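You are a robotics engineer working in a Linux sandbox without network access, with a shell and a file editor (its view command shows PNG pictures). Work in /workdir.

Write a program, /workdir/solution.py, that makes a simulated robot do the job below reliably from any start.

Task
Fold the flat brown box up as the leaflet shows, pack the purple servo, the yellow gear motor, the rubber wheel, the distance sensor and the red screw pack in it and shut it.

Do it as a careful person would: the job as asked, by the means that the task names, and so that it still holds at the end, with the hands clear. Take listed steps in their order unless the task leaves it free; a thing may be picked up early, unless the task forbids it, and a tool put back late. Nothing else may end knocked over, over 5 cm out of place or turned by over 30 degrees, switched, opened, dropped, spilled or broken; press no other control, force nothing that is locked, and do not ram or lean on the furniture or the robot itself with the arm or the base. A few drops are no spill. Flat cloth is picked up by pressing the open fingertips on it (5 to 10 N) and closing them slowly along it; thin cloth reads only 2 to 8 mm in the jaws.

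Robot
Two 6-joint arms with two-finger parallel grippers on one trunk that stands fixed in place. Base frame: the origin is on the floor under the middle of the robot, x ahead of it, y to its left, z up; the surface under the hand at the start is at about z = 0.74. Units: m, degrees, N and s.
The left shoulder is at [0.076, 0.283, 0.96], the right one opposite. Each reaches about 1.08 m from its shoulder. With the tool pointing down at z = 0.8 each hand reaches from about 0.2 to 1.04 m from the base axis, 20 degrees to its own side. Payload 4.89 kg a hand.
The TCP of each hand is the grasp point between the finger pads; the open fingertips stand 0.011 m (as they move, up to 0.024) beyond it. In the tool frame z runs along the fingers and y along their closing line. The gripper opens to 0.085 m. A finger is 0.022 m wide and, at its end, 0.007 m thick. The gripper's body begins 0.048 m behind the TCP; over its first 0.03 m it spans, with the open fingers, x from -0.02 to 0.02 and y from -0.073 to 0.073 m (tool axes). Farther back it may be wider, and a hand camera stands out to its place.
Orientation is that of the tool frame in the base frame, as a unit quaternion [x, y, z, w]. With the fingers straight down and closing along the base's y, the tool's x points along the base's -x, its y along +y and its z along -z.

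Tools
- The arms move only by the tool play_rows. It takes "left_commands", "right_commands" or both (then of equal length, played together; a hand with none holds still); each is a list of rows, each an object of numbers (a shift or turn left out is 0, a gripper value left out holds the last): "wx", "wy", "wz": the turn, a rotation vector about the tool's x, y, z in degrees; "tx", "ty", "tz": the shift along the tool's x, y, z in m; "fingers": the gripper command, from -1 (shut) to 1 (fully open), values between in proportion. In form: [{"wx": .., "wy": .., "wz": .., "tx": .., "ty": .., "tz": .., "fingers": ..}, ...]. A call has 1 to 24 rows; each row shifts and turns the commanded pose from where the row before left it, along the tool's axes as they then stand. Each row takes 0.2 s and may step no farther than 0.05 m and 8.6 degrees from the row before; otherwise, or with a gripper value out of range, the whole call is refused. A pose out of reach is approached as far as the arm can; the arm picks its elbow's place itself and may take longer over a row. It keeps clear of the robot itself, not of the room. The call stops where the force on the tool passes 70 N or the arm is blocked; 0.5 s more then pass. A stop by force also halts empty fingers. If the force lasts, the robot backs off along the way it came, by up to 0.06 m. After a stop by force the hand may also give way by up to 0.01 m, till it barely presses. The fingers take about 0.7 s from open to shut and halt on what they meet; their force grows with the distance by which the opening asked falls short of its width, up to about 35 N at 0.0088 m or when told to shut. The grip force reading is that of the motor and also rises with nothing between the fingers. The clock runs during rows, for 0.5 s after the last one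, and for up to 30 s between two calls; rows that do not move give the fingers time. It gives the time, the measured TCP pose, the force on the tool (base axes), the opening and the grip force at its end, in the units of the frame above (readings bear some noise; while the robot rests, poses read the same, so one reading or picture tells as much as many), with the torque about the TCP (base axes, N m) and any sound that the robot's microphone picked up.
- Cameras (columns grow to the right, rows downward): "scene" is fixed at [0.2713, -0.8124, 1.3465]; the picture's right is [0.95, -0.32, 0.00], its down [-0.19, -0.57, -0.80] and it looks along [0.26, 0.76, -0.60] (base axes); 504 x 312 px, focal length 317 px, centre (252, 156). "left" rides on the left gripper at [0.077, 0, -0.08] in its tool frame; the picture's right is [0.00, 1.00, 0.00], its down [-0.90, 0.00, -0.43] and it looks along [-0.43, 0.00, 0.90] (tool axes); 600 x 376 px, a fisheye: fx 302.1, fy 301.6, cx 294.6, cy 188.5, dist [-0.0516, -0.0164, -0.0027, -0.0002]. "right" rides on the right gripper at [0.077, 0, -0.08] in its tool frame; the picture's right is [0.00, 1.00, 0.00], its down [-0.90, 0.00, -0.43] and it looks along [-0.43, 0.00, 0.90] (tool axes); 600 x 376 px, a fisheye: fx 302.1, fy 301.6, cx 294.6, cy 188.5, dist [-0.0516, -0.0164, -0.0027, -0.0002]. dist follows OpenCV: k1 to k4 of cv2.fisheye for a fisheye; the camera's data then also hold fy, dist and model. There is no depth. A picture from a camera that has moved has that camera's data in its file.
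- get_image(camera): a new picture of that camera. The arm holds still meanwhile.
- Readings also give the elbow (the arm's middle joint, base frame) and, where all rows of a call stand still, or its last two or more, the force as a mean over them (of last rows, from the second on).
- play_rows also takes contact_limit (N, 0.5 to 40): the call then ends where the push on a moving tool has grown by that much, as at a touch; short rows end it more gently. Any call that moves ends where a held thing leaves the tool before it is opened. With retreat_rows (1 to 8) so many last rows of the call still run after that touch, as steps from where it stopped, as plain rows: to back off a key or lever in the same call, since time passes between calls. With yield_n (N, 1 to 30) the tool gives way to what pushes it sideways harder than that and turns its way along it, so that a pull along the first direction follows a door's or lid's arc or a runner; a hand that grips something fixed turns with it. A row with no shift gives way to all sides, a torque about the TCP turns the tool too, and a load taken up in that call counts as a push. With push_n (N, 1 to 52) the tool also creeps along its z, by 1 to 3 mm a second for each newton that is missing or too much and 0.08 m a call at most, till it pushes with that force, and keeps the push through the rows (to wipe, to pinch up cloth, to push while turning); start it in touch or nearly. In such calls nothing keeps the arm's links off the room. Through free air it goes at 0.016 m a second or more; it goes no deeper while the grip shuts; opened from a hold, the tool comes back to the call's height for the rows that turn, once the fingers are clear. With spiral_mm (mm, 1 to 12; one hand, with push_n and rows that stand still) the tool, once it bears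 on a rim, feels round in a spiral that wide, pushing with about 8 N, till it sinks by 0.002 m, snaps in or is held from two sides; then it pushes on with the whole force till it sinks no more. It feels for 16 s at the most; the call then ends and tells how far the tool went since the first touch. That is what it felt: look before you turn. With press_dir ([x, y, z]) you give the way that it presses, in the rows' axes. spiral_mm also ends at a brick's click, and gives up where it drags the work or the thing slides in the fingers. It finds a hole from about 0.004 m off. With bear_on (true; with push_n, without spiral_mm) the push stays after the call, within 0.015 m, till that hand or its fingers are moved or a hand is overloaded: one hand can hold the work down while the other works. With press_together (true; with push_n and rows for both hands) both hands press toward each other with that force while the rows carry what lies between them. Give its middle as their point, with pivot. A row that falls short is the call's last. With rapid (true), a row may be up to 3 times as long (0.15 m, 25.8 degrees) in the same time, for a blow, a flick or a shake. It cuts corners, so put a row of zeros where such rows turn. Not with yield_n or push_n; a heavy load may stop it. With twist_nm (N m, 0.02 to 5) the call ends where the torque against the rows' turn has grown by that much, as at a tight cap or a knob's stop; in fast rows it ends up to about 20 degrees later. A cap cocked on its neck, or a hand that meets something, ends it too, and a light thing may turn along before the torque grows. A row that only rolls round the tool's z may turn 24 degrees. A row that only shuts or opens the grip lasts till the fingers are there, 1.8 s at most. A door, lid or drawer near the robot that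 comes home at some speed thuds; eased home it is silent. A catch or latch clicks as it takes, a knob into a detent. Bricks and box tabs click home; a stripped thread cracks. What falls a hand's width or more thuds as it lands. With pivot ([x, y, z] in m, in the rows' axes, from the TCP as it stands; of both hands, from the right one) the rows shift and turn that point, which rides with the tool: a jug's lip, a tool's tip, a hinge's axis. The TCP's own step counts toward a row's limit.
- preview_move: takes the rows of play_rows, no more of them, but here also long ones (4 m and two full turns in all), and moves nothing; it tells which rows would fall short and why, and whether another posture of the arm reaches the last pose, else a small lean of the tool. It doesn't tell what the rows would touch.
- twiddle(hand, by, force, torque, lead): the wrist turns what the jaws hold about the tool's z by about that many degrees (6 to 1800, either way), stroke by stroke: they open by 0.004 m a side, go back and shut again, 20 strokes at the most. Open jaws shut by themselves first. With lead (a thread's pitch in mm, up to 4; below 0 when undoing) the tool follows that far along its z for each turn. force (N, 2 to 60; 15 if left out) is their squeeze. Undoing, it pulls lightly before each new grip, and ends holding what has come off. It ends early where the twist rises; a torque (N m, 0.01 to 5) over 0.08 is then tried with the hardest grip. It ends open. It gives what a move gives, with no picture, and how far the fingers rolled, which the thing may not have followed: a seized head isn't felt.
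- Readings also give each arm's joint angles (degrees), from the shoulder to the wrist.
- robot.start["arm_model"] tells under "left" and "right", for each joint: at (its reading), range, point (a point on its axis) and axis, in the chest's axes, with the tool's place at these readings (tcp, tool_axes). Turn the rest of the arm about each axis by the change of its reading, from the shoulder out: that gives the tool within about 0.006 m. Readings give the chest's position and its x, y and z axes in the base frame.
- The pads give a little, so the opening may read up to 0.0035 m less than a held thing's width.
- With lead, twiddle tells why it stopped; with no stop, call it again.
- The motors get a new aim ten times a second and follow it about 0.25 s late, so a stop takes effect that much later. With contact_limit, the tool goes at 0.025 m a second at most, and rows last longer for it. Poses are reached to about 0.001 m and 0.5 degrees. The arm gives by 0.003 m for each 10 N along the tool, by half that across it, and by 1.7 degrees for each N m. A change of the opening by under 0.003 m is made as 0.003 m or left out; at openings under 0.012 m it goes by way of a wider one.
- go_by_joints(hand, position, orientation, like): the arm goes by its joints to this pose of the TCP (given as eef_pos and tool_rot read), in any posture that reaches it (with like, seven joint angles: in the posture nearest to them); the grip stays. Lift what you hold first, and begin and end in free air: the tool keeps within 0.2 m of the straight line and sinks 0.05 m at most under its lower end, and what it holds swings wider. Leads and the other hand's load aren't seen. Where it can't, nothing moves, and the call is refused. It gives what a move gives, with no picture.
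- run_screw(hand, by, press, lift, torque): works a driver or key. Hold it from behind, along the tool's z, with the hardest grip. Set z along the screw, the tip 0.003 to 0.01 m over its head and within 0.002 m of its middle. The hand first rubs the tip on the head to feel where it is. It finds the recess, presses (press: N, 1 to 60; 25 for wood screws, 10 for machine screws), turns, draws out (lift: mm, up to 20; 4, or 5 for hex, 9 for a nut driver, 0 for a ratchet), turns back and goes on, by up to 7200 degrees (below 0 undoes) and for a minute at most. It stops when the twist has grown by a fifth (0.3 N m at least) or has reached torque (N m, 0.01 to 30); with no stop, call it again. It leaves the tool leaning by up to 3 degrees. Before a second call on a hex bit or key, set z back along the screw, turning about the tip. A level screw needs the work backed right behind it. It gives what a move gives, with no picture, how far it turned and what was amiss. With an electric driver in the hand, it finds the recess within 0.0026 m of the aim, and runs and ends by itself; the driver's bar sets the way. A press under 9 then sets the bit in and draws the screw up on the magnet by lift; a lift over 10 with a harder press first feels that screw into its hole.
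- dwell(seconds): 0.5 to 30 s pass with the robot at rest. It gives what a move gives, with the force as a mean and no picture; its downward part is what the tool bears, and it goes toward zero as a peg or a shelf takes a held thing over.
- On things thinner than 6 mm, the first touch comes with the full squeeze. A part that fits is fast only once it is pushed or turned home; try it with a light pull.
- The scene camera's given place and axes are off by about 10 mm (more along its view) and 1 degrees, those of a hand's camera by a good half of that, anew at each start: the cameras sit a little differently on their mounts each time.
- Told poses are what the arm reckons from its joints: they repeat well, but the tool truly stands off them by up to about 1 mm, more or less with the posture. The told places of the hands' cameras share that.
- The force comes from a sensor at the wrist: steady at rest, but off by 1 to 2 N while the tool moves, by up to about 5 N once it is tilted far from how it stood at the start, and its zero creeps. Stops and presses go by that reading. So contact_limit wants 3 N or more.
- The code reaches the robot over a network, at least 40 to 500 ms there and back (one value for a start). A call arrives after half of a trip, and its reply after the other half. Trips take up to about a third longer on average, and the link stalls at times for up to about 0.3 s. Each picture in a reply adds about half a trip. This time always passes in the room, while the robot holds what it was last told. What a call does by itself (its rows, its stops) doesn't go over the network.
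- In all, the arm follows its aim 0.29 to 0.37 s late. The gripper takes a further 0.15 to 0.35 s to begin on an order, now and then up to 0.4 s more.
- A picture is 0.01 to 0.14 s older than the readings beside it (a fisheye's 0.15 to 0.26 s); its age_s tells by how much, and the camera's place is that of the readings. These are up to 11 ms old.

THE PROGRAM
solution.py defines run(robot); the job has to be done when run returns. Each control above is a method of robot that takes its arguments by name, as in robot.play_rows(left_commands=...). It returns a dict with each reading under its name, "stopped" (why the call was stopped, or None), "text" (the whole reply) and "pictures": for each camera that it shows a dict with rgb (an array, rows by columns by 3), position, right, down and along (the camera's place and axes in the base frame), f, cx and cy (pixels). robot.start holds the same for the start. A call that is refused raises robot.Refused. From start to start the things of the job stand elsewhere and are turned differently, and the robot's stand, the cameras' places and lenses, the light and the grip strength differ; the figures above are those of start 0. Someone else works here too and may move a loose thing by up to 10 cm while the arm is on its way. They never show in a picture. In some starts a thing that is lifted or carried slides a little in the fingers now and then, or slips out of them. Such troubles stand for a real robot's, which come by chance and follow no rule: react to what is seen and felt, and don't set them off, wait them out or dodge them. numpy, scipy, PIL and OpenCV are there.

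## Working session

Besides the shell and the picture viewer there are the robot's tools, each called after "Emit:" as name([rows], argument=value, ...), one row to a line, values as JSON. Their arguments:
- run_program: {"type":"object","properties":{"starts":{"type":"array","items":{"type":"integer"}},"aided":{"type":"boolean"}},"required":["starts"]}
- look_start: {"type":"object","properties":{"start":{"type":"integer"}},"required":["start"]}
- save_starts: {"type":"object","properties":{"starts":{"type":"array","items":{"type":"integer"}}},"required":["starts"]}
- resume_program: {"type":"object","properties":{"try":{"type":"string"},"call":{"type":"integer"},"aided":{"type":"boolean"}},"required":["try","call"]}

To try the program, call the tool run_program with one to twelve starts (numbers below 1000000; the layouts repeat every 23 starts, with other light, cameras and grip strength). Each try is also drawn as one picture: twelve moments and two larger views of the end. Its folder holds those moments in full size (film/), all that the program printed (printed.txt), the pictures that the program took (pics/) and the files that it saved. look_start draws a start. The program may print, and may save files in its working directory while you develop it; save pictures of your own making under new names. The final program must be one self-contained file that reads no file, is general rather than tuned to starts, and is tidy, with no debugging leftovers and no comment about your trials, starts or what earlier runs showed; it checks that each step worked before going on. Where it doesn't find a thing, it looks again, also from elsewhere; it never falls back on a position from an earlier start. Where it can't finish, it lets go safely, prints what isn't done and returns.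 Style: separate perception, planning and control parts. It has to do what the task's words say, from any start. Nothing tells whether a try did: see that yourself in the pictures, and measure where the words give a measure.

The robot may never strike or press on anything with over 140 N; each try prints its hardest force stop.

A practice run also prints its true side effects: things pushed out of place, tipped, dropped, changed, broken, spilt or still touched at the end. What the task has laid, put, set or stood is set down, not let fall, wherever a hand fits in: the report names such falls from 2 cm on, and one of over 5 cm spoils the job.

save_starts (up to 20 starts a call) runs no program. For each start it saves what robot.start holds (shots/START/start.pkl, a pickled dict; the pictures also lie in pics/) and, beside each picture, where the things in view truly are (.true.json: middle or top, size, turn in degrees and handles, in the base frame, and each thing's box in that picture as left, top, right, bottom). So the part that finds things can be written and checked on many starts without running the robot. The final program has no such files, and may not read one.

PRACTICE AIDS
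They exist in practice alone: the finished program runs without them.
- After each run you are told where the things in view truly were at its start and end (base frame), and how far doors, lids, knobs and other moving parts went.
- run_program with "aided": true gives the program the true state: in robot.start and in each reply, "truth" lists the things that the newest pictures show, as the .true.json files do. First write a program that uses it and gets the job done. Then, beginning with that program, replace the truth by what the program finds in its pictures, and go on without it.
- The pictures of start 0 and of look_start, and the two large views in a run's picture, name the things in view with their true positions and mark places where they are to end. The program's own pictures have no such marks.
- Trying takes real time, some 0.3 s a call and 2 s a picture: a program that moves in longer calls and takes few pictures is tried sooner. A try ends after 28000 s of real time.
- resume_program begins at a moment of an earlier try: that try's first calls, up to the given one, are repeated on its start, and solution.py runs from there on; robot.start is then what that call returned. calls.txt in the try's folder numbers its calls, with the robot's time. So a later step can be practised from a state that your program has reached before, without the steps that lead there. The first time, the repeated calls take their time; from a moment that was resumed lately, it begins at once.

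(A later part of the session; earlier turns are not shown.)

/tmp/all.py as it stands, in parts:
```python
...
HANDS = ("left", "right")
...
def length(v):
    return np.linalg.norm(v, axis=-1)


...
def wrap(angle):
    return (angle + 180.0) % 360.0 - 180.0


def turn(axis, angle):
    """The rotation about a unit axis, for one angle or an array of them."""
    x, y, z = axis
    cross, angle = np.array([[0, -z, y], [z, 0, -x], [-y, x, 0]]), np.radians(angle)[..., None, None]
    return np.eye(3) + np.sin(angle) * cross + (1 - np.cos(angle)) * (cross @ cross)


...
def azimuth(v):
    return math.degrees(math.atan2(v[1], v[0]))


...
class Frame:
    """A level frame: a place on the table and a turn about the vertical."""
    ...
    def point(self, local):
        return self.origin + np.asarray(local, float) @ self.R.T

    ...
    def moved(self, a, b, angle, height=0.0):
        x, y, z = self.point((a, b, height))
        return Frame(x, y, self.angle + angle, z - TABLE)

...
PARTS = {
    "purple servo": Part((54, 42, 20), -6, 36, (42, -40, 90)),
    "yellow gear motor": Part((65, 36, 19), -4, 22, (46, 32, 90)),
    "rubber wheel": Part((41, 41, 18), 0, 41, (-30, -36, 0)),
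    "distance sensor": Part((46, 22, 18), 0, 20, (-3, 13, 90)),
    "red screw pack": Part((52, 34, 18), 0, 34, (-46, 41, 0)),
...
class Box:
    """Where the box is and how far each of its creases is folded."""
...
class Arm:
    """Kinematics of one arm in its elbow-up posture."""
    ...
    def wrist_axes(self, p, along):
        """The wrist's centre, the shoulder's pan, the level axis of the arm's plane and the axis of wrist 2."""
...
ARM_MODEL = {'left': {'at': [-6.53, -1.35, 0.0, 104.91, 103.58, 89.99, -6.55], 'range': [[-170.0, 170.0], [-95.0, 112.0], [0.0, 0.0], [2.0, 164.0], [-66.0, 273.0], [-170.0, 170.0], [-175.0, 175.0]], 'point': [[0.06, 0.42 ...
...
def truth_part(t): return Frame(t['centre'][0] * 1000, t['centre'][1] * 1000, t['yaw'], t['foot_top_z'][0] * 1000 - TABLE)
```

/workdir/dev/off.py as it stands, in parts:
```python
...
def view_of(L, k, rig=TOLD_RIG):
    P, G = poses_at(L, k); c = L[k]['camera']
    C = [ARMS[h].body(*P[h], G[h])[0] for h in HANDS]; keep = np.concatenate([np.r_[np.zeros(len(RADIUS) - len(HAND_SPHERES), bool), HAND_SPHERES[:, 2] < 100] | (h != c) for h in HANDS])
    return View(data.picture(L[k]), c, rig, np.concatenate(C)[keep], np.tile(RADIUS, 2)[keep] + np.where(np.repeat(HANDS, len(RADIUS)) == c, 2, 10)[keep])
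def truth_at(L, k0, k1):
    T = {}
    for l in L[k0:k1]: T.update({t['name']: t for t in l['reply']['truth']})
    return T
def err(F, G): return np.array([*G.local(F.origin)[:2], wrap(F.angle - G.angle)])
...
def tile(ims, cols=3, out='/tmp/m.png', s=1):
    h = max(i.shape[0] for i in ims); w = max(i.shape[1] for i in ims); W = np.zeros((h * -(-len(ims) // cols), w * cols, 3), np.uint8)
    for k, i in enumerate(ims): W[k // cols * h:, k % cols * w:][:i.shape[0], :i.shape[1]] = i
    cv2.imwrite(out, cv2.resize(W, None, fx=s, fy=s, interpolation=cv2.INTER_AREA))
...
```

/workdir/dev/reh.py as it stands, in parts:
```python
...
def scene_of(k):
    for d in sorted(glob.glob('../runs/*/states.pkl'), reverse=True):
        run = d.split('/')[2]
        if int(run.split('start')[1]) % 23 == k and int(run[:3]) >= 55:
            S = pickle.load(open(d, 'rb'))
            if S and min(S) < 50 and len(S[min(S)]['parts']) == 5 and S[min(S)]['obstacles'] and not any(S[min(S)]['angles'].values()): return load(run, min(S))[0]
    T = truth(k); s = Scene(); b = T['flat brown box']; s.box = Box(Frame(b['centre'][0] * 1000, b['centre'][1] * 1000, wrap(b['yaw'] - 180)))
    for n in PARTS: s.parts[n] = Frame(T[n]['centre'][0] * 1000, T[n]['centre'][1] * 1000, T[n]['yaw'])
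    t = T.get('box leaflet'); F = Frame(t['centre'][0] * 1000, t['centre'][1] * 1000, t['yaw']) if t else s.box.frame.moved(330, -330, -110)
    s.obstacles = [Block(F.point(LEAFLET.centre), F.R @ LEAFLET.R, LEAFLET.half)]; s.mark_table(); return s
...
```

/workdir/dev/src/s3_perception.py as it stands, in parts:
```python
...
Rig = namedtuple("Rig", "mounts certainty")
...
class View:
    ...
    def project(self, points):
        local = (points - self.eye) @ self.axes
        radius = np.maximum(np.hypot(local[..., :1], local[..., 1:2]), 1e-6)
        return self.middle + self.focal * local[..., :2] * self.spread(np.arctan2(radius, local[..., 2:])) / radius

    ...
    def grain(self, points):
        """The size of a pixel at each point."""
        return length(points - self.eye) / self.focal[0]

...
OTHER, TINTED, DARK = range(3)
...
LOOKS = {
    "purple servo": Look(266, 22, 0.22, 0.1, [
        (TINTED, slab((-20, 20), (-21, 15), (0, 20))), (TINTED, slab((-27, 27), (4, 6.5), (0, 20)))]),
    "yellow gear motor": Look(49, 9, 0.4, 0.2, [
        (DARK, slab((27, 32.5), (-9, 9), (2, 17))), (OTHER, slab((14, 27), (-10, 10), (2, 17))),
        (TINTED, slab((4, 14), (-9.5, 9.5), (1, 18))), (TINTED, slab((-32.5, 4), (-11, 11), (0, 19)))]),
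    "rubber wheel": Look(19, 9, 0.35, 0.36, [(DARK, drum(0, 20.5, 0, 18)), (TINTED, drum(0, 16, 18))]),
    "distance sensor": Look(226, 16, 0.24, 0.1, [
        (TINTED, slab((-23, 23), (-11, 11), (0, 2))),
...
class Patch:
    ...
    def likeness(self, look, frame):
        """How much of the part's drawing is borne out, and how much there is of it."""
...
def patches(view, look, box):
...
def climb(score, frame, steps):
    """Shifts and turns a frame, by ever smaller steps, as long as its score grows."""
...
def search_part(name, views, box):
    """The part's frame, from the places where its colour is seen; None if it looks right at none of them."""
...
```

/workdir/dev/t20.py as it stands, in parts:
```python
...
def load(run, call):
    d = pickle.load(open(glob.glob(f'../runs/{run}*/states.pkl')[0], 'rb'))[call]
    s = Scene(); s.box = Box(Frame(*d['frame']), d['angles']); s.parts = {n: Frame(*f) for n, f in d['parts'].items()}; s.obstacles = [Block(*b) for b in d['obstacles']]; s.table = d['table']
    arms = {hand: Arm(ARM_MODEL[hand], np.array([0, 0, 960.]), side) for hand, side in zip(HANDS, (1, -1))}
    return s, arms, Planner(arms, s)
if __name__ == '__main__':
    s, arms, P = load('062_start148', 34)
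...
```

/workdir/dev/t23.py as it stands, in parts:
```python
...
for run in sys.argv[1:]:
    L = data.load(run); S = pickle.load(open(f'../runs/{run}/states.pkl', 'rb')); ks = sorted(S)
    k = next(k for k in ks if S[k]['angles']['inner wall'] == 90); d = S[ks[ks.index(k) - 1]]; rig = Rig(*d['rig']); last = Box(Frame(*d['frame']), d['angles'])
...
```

```bash
cd /workdir/dev; export OMP_NUM_THREADS=1; cat > t24.py <<'E'
exec(open('/workdir/dev/t20.py').read().split("if __name__")[0])
import re
arms = {hand: Arm(ARM_MODEL[hand], np.array([0, 0, 960.]), side) for hand, side in zip(HANDS, (1, -1))}
rows=[]
for f in sorted(glob.glob('../runs/06[28]*/log.txt')+glob.glob('../runs/056*/log.txt')):
    L=open(f).read().split('\n'); rec=pickle.load(open(f.replace('log.txt','rec.pkl'),'rb'))
    for i,l in enumerate(L):
        m=re.match(r' plan (\w+) (\w) at (\S+) z(\S+)',l)
        if not m or m[1] not in ('fs','ns','fw','nw','f','wt'): continue
        hand='left' if m[2]=='l' else 'right'
        blk=[]
        for k in L[i+1:]:
            if k.startswith(' plan'): break
            blk.append(k)
        calls=[k for k in blk if re.match(r'  \d+ '+m[2],k)]
        if not calls: continue
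        n=int(calls[0].split()[0]); e=[e for e in rec if e['n']<n][-1]
        p,R=e['poses'][hand]; p=p.copy(); p[2]=740
        if len(calls)<5: continue
        st=['passed its limit' in k for k in calls]
        low=[k for k in calls if float(k.split()[2].split(',')[0] if False else k.split()[3].split(',')[2])<1.2]
        if len(low)<2: continue
        T={t['name']:t for q in rec if q['n']<n for t in q['reply'].get('truth',[])}
        ang=T['flat brown box']['yaw']-180
        at=np.array([float(v) for v in m[3].split(',')])
        loc={'fs':(-1,0),'ns':(1,0),'nw':(1,0),'f':(0,1),'wt':(0,-1)}.get(m[1]) or ((-1,0) if at[1]<-100 else (0,-1))
        d=turn(Z,ang)@np.array([*loc,0.])
        c,pan,out,w=arms[hand].wrist_axes(p,R[:,2])
        rel=wrap(azimuth(d)-azimuth(out)); r=length((p-arms[hand].base)[:2])
        rows.append((abs(rel),f.split('/')[2],m[1],m[2],round(rel),round(r),m[4],sum(st), round(float(R[:,2]@out),2)))
for r in sorted(rows):
    if r[0]<75 or r[7]: print(*r[1:])
print(len(rows))
E
python3 t24.py
```

```text
056_start140 wt l 3 582 0.0,0.0,-1.0 0 0.0
056_start140 fw l 3 593 0.0,0.0,-1.0 0 -0.0
056_start140 wt l 3 582 0.0,0.0,-1.0 0 0.01
068_start152 ns r -18 394 0.0,0.0,-1.0 0 0.0
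062_start147 ns r -22 361 0.0,0.0,-1.0 0 -0.0
056_start142 ns l 22 751 0.0,0.0,-1.0 0 -0.0
068_start152 nw r 24 330 0.0,0.0,-1.0 0 0.0
068_start152 nw r 24 315 0.0,0.0,-1.0 1 -0.0
062_start165 ns l 24 751 0.0,0.0,-1.0 0 -0.0
062_start145 ns r -26 358 0.0,0.0,-1.0 0 -0.0
062_start149 ns r -27 313 0.0,0.0,-1.0 1 0.0
062_start149 ns r -28 314 0.0,0.0,-1.0 1 0.0
068_start153 ns r -28 320 0.0,0.0,-1.0 2 0.0
068_start153 ns r -28 313 0.0,0.0,-1.0 1 0.01
068_start202 fw l 29 649 0.0,0.0,-1.0 0 0.0
062_start146 ns l 29 569 0.0,0.0,-1.0 0 -0.0
062_start179 fw l 29 647 0.0,0.0,-1.0 0 -0.0
068_start202 wt l 29 640 0.0,0.0,-1.0 0 -0.0
056_start156 wt l 29 641 0.0,0.0,-1.0 0 -0.0
062_start179 wt l 30 639 0.0,0.0,-1.0 0 0.0
068_start154 ns l 33 483 0.0,0.0,-1.0 0 -0.0
056_start141 ns l 35 602 0.0,0.0,-1.0 0 0.0
062_start165 nw l 36 904 -0.0,-0.3,-0.9 0 0.2
056_start141 nw l 38 727 -0.0,-0.3,-0.9 0 0.21
068_start150 ns l 39 583 0.0,0.0,-1.0 0 -0.01
056_start143 ns r -39 408 0.0,0.0,-1.0 0 -0.0
068_start171 ns r -39 348 0.0,0.0,-1.0 1 -0.0
068_start171 ns r -41 342 0.0,0.0,-1.0 1 -0.0
062_start144 nw r -41 217 -0.0,-0.3,-0.9 0 -0.22
068_start151 ns l 44 545 0.0,0.0,-1.0 0 0.0
068_start154 nw r -46 237 -0.0,-0.3,-0.9 0 -0.24
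056_start139 wt l -48 548 0.0,0.0,-1.0 0 -0.0
062_start144 ns l 50 462 0.0,0.0,-1.0 0 -0.0
068_start155 ns r -52 333 0.0,0.0,-1.0 0 -0.0
062_start149 fw l -55 498 0.0,0.0,-1.0 0 0.01
068_start152 fw l -55 501 0.0,0.0,-1.0 0 -0.0
056_start140 ns r 55 506 0.0,0.0,-1.0 0 0.0
062_start147 fw l -56 497 0.0,0.0,-1.0 0 0.0
068_start152 wt l -56 484 0.0,0.0,-1.0 0 -0.0
062_start149 wt l -56 487 0.0,0.0,-1.0 0 -0.0
068_start153 fw l -56 512 0.0,0.0,-1.0 0 -0.0
068_start171 ns l 57 565 0.0,0.0,-1.0 0 0.0
062_start147 wt l -57 489 0.0,0.0,-1.0 0 0.0
068_start153 wt l -57 502 0.0,0.0,-1.0 0 -0.0
068_start153 ns l 59 618 0.0,0.0,-1.0 0 0.0
068_start171 fw l -59 435 0.0,0.0,-1.0 0 -0.0
068_start171 wt l -61 427 0.0,0.0,-1.0 0 -0.01
062_start149 ns l 62 611 0.0,0.0,-1.0 0 -0.0
056_start140 nw r 65 659 0.0,0.0,-1.0 0 0.01
062_start145 fw l -66 625 0.0,0.0,-1.0 0 -0.0
062_start145 wt l -67 619 0.0,0.0,-1.0 0 0.0
068_start155 fw l -70 512 0.0,0.0,-1.0 0 -0.01
056_start143 fw l -70 516 0.0,0.0,-1.0 0 0.0
056_start143 wt l -72 512 0.0,0.0,-1.0 0 0.0
068_start155 wt l -72 506 0.0,0.0,-1.0 0 0.0
056_start143 wt l -73 514 0.0,0.0,-1.0 0 0.0
068_start151 fw l -74 514 0.0,0.0,-1.0 0 -0.0
112
```

```bash
cd /workdir/dev; export OMP_NUM_THREADS=1; cat off.py; cat data.py; python3 data.py 068_start202 3 1 524 527 531 535 539 543
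```

```text
import glob, pickle, time, sys
_src = ''.join(open(f).read() for f in sorted(glob.glob('/workdir/dev/src/s*.py'))) + open('/workdir/dev/model0.py').read() + open('/workdir/dev/stub.py').read()
open('/tmp/all.py', 'w').write(_src); exec(compile(_src, '/tmp/all.py', 'exec'))
import data
np.set_printoptions(suppress=True, linewidth=200, precision=2)
ARMS = {h: Arm(ARM_MODEL[h], np.array([0, 0, 960.]), s) for h, s in zip(HANDS, (1, -1))}
CAM_R = np.array([[0, 1, 0], [-0.9027, 0, -0.4303], [-0.4303, 0, 0.9027]]).T
def tool_of(pic):
    R = np.column_stack([pic[k] for k in ('right', 'down', 'along')]) @ CAM_R.T
    return Pose(pic['position'] * 1000 - R @ [77, 0, -80 - TIP], R)
def poses_at(L, k):
    if 'poses' in L[k]: return {h: Pose(*p) for h, p in L[k]['poses'].items()}, L[k]['gaps']
    P = dict(PARK); n = L[k]['n']
    for l in L[max(k - 2, 0):k + 3]:
        if abs(l['n'] - n) <= 2 and l['camera'] != 'scene': P[l['camera']] = tool_of(l['reply']['pictures'][l['camera']])
    return P, dict.fromkeys(HANDS, 0.)
def view_of(L, k, rig=TOLD_RIG):
    P, G = poses_at(L, k); c = L[k]['camera']
    C = [ARMS[h].body(*P[h], G[h])[0] for h in HANDS]; keep = np.concatenate([np.r_[np.zeros(len(RADIUS) - len(HAND_SPHERES), bool), HAND_SPHERES[:, 2] < 100] | (h != c) for h in HANDS])
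    return View(data.picture(L[k]), c, rig, np.concatenate(C)[keep], np.tile(RADIUS, 2)[keep] + np.where(np.repeat(HANDS, len(RADIUS)) == c, 2, 10)[keep])
def truth_at(L, k0, k1):
    T = {}
    for l in L[k0:k1]: T.update({t['name']: t for t in l['reply']['truth']})
    return T
def err(F, G): return np.array([*G.local(F.origin)[:2], wrap(F.angle - G.angle)])
def draw(v, box=None, ev=False):
    im = np.uint8(np.clip(v.rgb * 200, 0, 255))[:, :, ::-1].copy()
    if ev: im[v.evidence > 0] = im[v.evidence > 0] // 2 + (0, 100, 0); im[v.evidence < 0] = im[v.evidence < 0] // 2 + (100, 0, 0); im[~v.clear] //= 3
    for n in PANELS if box else []:
        cv2.polylines(im, [np.int32(16 * v.project(box.points(n, rim(n))))], True, (0, 0, 255), 1, cv2.LINE_AA, 4)
    return im
def tile(ims, cols=3, out='/tmp/m.png', s=1):
    h = max(i.shape[0] for i in ims); w = max(i.shape[1] for i in ims); W = np.zeros((h * -(-len(ims) // cols), w * cols, 3), np.uint8)
    for k, i in enumerate(ims): W[k // cols * h:, k % cols * w:][:i.shape[0], :i.shape[1]] = i
    cv2.imwrite(out, cv2.resize(W, None, fx=s, fy=s, interpolation=cv2.INTER_AREA))
RUNS = [f'054_start{s}' for s in (42, 32, 40, 35, 29)] + [f'053_start{s}' for s in (25, 41, 27)]

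def survey(run):
    L = data.load(run); N = next((k for k in range(1, len(L)) if L[k]['camera'] == 'scene'), len(L))
    return [view_of(L, k) for k in range(N)], truth_at(L, 0, N)
import pickle, glob, cv2, numpy as np
def load(run):
    d = f'/workdir/runs/{run}'; L = pickle.load(open(d + '/rec.pkl', 'rb')); P = sorted(glob.glob(d + '/pics/*.png'), key=lambda f: (int(f.split('/')[-1].split('_')[0]), f))[-len(L):] if L else []
    assert len(L) == len(P), (len(L), len(P))
    for l, p in zip(L, P): l['file'] = p
    return L
def picture(l): return {**l['reply']['pictures'][l['camera']], 'rgb': cv2.imread(l['file'])[:, :, ::-1].copy()}
if __name__ == '__main__':
    import sys; from mont import mont
    L = {l['n']: l for l in load(sys.argv[1])}
    mont([L[int(n)]['file'] for n in sys.argv[4:]], '/tmp/m.png', int(sys.argv[2]), float(sys.argv[3]))
```

View /tmp/m.png

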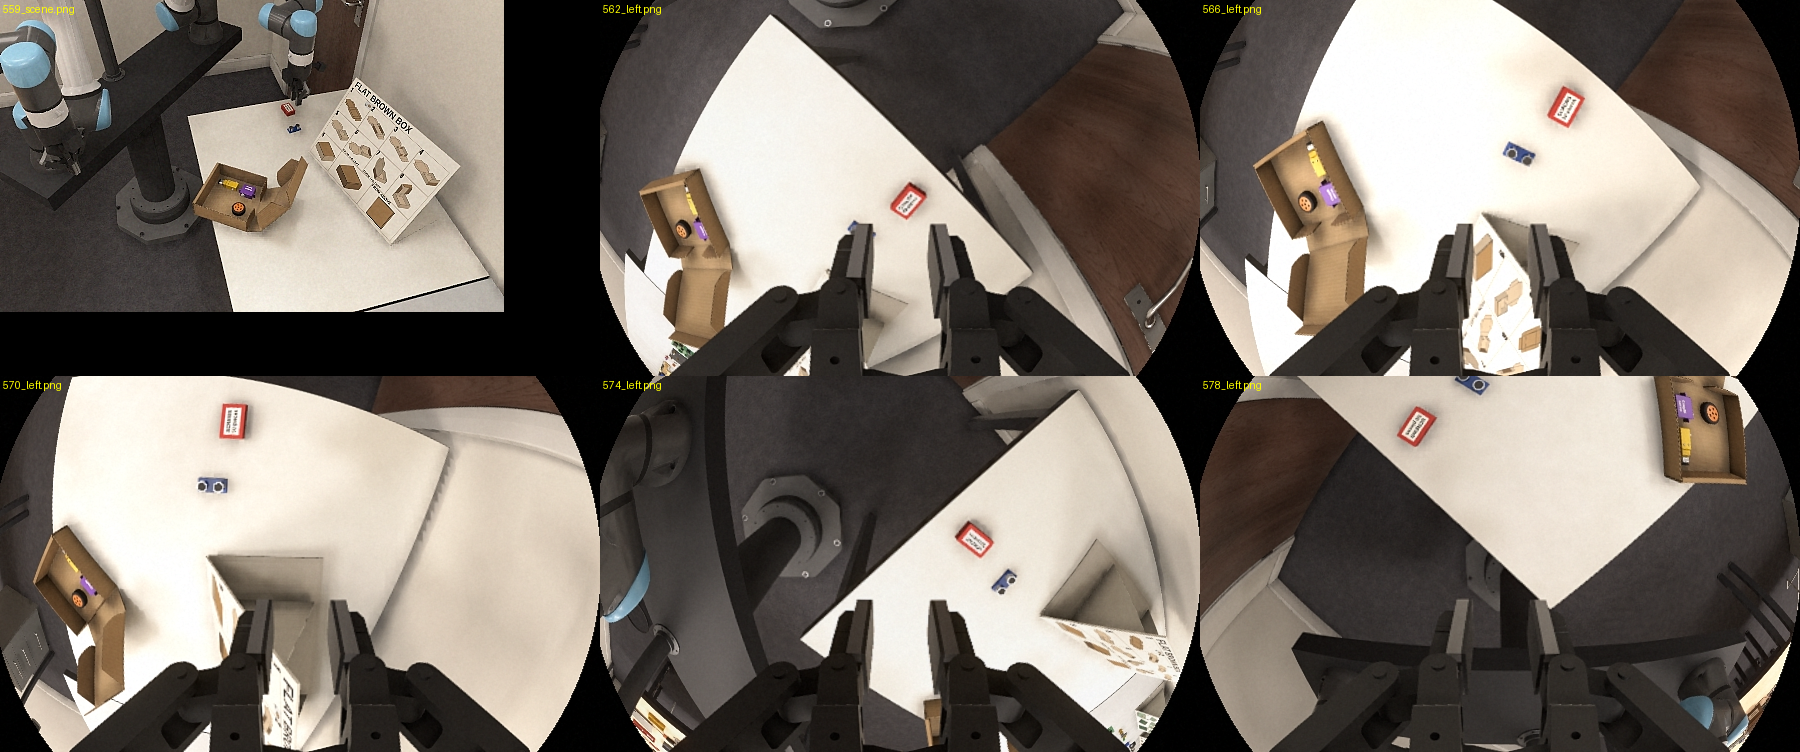

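```bash
cd /workdir/dev; export OMP_NUM_THREADS=1; cat > t25.py <<'E'
from off import *
run='068_start202'; L=data.load(run); S=pickle.load(open(f'../runs/{run}/states.pkl','rb'))[594]
rig=Rig(*S['rig']); box=Box(Frame(*S['frame']),S['angles'])
ks=[k for k,l in enumerate(L) if 524<=l['n']<=544]
V=[view_of(L,k,rig) for k in ks]; name='distance sensor'; look=LOOKS[name]
t=truth_at(L,ks[0],ks[-1])[name]; G=truth_part(t)
ims=[]
for k,v in zip(ks,V):
    for p in patches(v,look,box):
        near=length(p.place-G.origin)
        l=p.likeness(look,G)
        b=max((climb(lambda f:p.likeness(look,f)[0],G.moved(0,0,a),[4,2,1,.5]) for a in (0,45,90,135)),key=lambda e:e[0])[1]; lb=p.likeness(look,b)
        print(L[k]['n'],L[k]['camera'],round(near),'doubt',round(p.doubt,2),'at truth',round(l[0]/l[1],2),'best',round(lb[0]/lb[1],2),err(b,G))
        if near<40:
            m=np.uint8(127+127*p.maps); 
            rgb=cv2.warpAffine(np.uint8(np.clip(v.rgb*230,0,255))[:,:,::-1], np.column_stack([np.eye(2), -p.corner]) * 1.5 * p.grain, (180, 180))
            canvas=np.zeros((180,180),np.uint8)
            for kind, corners in look.pieces:
                cv2.fillConvexPoly(canvas, cv2.convexHull(np.int32(16*(v.project(b.point(corners)) - p.corner) * 1.5 * p.grain)), [60,150,255][kind], shift=4)
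            ims+=[rgb,np.dstack([m[...,1]]*3),np.dstack([m[...,2]]*3),np.dstack([canvas]*3)]
print(search_part(name,V,box))
tile(ims,8)
E
python3 t25.py
```

```text
524 scene 12 doubt 5.29 at truth 0.12 best 0.43 [ -3.23  -3.6  178.5 ]
531 left 12 doubt 1.6 at truth 0.36 best 0.4 [-1.   0.5  0. ]
532 right 16 doubt 2.8 at truth -0.3 best -0.01 [-3.38 -3.58  1.5 ]
535 left 11 doubt 1.59 at truth -0.02 best 0.01 [1. 1. 0.]
536 right 11 doubt 2.53 at truth -0.17 best 0.09 [-2.4  -4.29 -1.5 ]
539 left 13 doubt 2.1 at truth 0.15 best 0.33 [ 0.5   1.99 -1.5 ]
543 left 11 doubt 7.7 at truth 0.43 best 0.5 [-0.  1.  0.]
None
```

View /tmp/m.png

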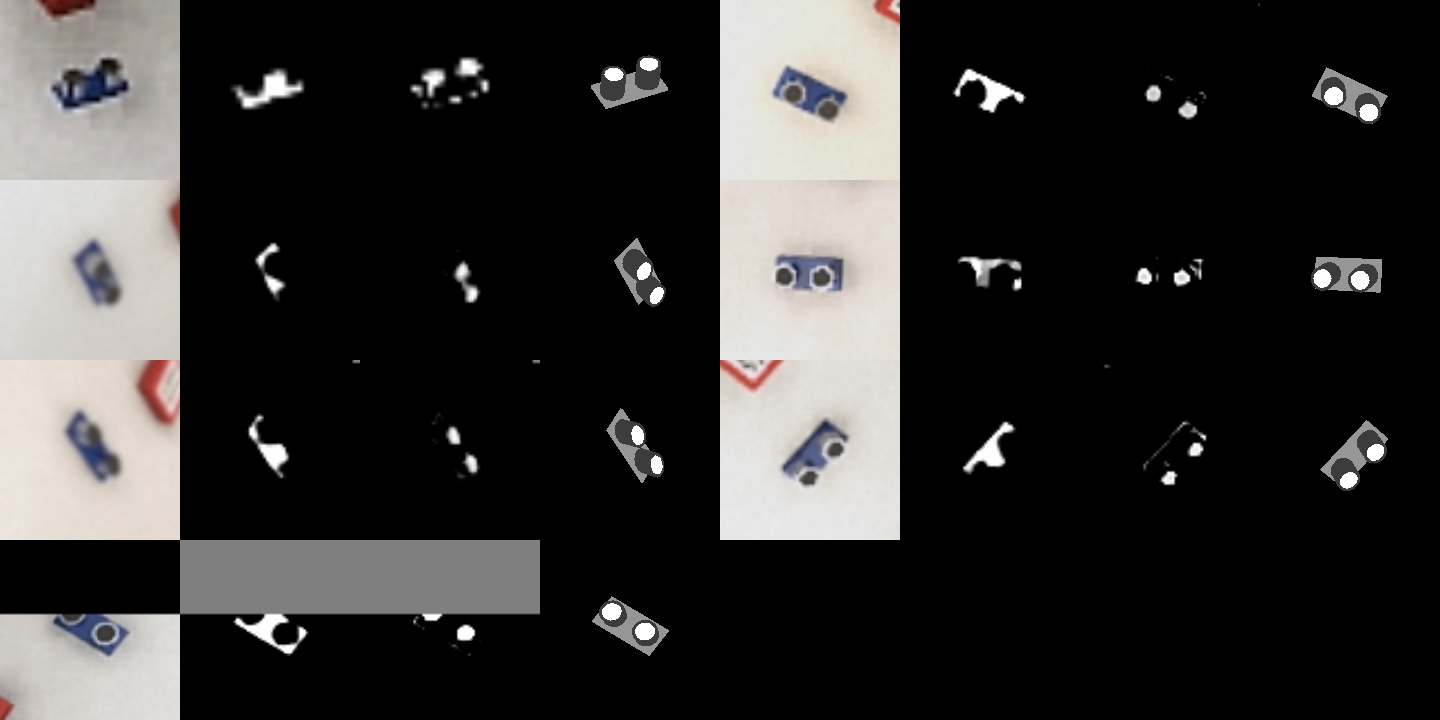

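```bash
cd /workdir/dev; export OMP_NUM_THREADS=1; nproc; cat > t26.py <<'E'
from off import *
import os
from multiprocessing import Pool
runs=[f.split('/')[2] for f in sorted(glob.glob('../runs/0[56][268]*/states.pkl')) if f.split('/')[2][:3] in ('056','062','068')]
def job(run):
    L=data.load(run); SS=pickle.load(open(f'../runs/{run}/states.pkl','rb')); n0=min(SS); S=SS[n0]; rig=Rig(*S['rig'])
    ks=[k for k,l in enumerate(L) if l['n']<=n0]; T=truth_at(L,0,ks[-1]+1); out={n:[] for n in PARTS}
    for k in ks:
        v=view_of(L,k,rig); hsv=cv2.cvtColor(v.rgb,cv2.COLOR_RGB2HSV)
        for name,look in LOOKS.items():
            if name not in T: continue
            G=truth_part(T[name]); canvas=np.zeros(v.clear.shape,np.uint8)
            if ((G.origin-v.eye)@v.axes)[2]<50 or v.grain(G.origin)>2.2: continue
            for kind,c in look.pieces: cv2.fillConvexPoly(canvas,cv2.convexHull(np.int32(16*v.project(G.point(c)))),kind,shift=4)
            m=(cv2.erode(np.uint8(canvas==TINTED),np.ones((2,2)))>0)&v.clear
            if m.sum()>15:
                x=hsv[m]; x=x[x[:,1]>np.median(x[:,1])*.6]
                if abs(wrap(np.median(wrap(x[:,0]-look.hue))))<35: out[name].append([np.median(wrap(x[:,0]-look.hue)),np.median(x[:,1]),np.median(x[:,2])])
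    return out
if __name__=='__main__':
    R=Pool(8).map(job,runs)
    for n in PARTS:
        A=np.array([a for r in R for a in r[n]]); print(n,LOOKS[n][:4],len(A)); print(np.percentile(A,[0,2,10,50,90,98,100],axis=0).T)
E
python3 t26.py
```

```text
1
purple servo (266, 22, 0.22, 0.1) 128
[[-3.86 -3.53 -2.13  0.63  5.28  9.01 12.4 ]
 [ 0.18  0.31  0.39  0.48  0.54  0.55  0.57]
 [ 0.28  0.35  0.47  0.67  0.8   0.83  0.94]]
yellow gear motor (49, 9, 0.4, 0.2) 149
[[-8.16 -5.74 -4.24 -3.12 -2.23 -1.54  1.79]
 [ 0.06  0.51  0.62  0.73  0.77  0.77  0.78]
 [ 0.18  0.51  0.66  0.85  0.98  0.99  1.03]]
rubber wheel (19, 9, 0.35, 0.36) 153
[[1.52 2.9  3.85 4.85 6.25 7.21 8.61]
 [0.06 0.47 0.58 0.7  0.74 0.76 0.77]
 [0.16 0.62 0.72 0.83 0.9  0.94 0.97]]
distance sensor (226, 16, 0.24, 0.1) 147
[[-4.58 -3.55 -2.94 -1.39  1.16  2.52 16.17]
 [ 0.07  0.17  0.27  0.56  0.66  0.69  0.72]
 [ 0.16  0.3   0.38  0.46  0.54  0.61  0.68]]
red screw pack (0, 13, 0.3, 0.2) 159
[[-6.49  1.27  2.38  3.52  4.69  5.73 20.52]
 [ 0.07  0.27  0.57  0.65  0.67  0.68  0.7 ]
 [ 0.19  0.23  0.46  0.55  0.7   0.75  0.81]]
```

```bash
cd /workdir/dev; export OMP_NUM_THREADS=1; cat > t27.py <<'E'
from off import *
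runs=[f.split('/')[2] for f in sorted(glob.glob('../runs/0[56][268]*/states.pkl')) if f.split('/')[2][:3] in ('056','062','068')]
def cands(name, views, box):
    look = LOOKS[name]
    found = sorted((patch for view in views for patch in patches(view, look, box)), key=lambda patch: patch.doubt)
    middle = np.concatenate([corners for kind, corners in look.pieces if kind == TINTED]).mean(0)[:2]
    while found:
        place = found[0].place
        group = [patch for patch in found if length(patch.place - place) < 35][:3]
        found = [patch for patch in found if length(patch.place - place) >= 35]
        score=lambda frame: sum(patch.likeness(look, frame) for patch in group)[0]
        frame = max((climb(score, Frame(*place[:2], angle, 0).moved(*-middle, 0), [4, 2, 1, 0.5]) for angle in range(0, 360, 45)), key=lambda end: end[0])[1]
        each=[patch.likeness(look, frame) for patch in group]; b,d=sum(each)
        for p in group: p.maps=np.maximum(p.maps,0)
        b2,d2=sum(patch.likeness(look, frame) for patch in group)
        yield frame, b/d, b2/d2, max(e[0]/e[1] for e in each), len(group)
out=[]
for run in runs:
    L=data.load(run); SS=pickle.load(open(f'../runs/{run}/states.pkl','rb')); n0=min(SS); S=SS[n0]; rig=Rig(*S['rig']); box=Box(Frame(*S['frame']))
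    T=truth_at(L,0,len([l for l in L if l['n']<=n0])); V=[view_of(L,k,rig) for k in range(5)]
    for name in PARTS:
        if name not in T: continue
        G=truth_part(T[name]); C=[(length(c[0].origin-G.origin),*c[1:]) for c in cands(name,V,box)]
        out.append((run,name,C))
pickle.dump(out,open('/tmp/c.pkl','wb'))
for name in PARTS:
    tr=np.array([min(C)[1:] for r,n,C in out if n==name and C and min(C)[0]<20]); fa=np.array([c[1:] for r,n,C in out if n==name for c in C if c[0]>45]+[[-1,-1,-1,0]])
    print(name,len(tr),sum(n==name for r,n,C in out),len(fa)-1)
    for j in range(3): print('   true',np.sort(tr[:,j])[:5],'false',np.sort(fa[:,j])[::-1][:5])
E
time python3 t27.py
```

```text
purple servo 22 22 0
   true [0.44 0.46 0.46 0.47 0.5 ] false [-1]
   true [0.52 0.52 0.53 0.58 0.63] false [-1]
   true [0.53 0.53 0.55 0.62 0.63] false [-1]
yellow gear motor 22 22 0
   true [0.34 0.5  0.51 0.51 0.51] false [-1]
   true [0.56 0.64 0.66 0.67 0.67] false [-1]
   true [0.34 0.55 0.55 0.56 0.57] false [-1]
rubber wheel 22 22 0
   true [0.39 0.45 0.45 0.45 0.46] false [-1]
   true [0.57 0.62 0.65 0.65 0.66] false [-1]
   true [0.5  0.5  0.52 0.53 0.54] false [-1]
distance sensor 22 22 1
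   true [0.2  0.3  0.3  0.33 0.33] false [ 0.22 -1.  ]
   true [0.44 0.5  0.52 0.52 0.52] false [ 0.37 -1.  ]
   true [0.2  0.45 0.49 0.49 0.52] false [ 0.22 -1.  ]
red screw pack 22 22 1
   true [0.45 0.48 0.55 0.59 0.6 ] false [-0.55 -1.  ]
   true [0.58 0.63 0.64 0.65 0.67] false [ 0.04 -1.  ]
   true [0.52 0.62 0.65 0.66 0.68] false [-0.55 -1.  ]
real	0m34.351s
user	0m33.933s
sys	0m0.456s
```

```bash
cd /workdir/dev; export OMP_NUM_THREADS=1; python3 -c "
import pickle,numpy as np
for r,n,C in pickle.load(open('/tmp/c.pkl','rb')):
    if len(C)>1 or min(C)[1]<.31: print(r,n,np.round(C,2).tolist())
"
```

```text
062_start148 distance sensor [[1.59, 0.7, 0.75, 0.74, 3.0], [827.87, 0.22, 0.37, 0.22, 1.0]]
062_start149 distance sensor [[2.41, 0.3, 0.52, 0.52, 3.0]]
062_start165 distance sensor [[4.68, 0.2, 0.44, 0.2, 1.0]]
068_start171 red screw pack [[0.77, 0.66, 0.73, 0.71, 3.0], [285.37, -0.55, 0.04, -0.55, 1.0]]
068_start202 distance sensor [[0.69, 0.3, 0.52, 0.49, 3.0]]
```

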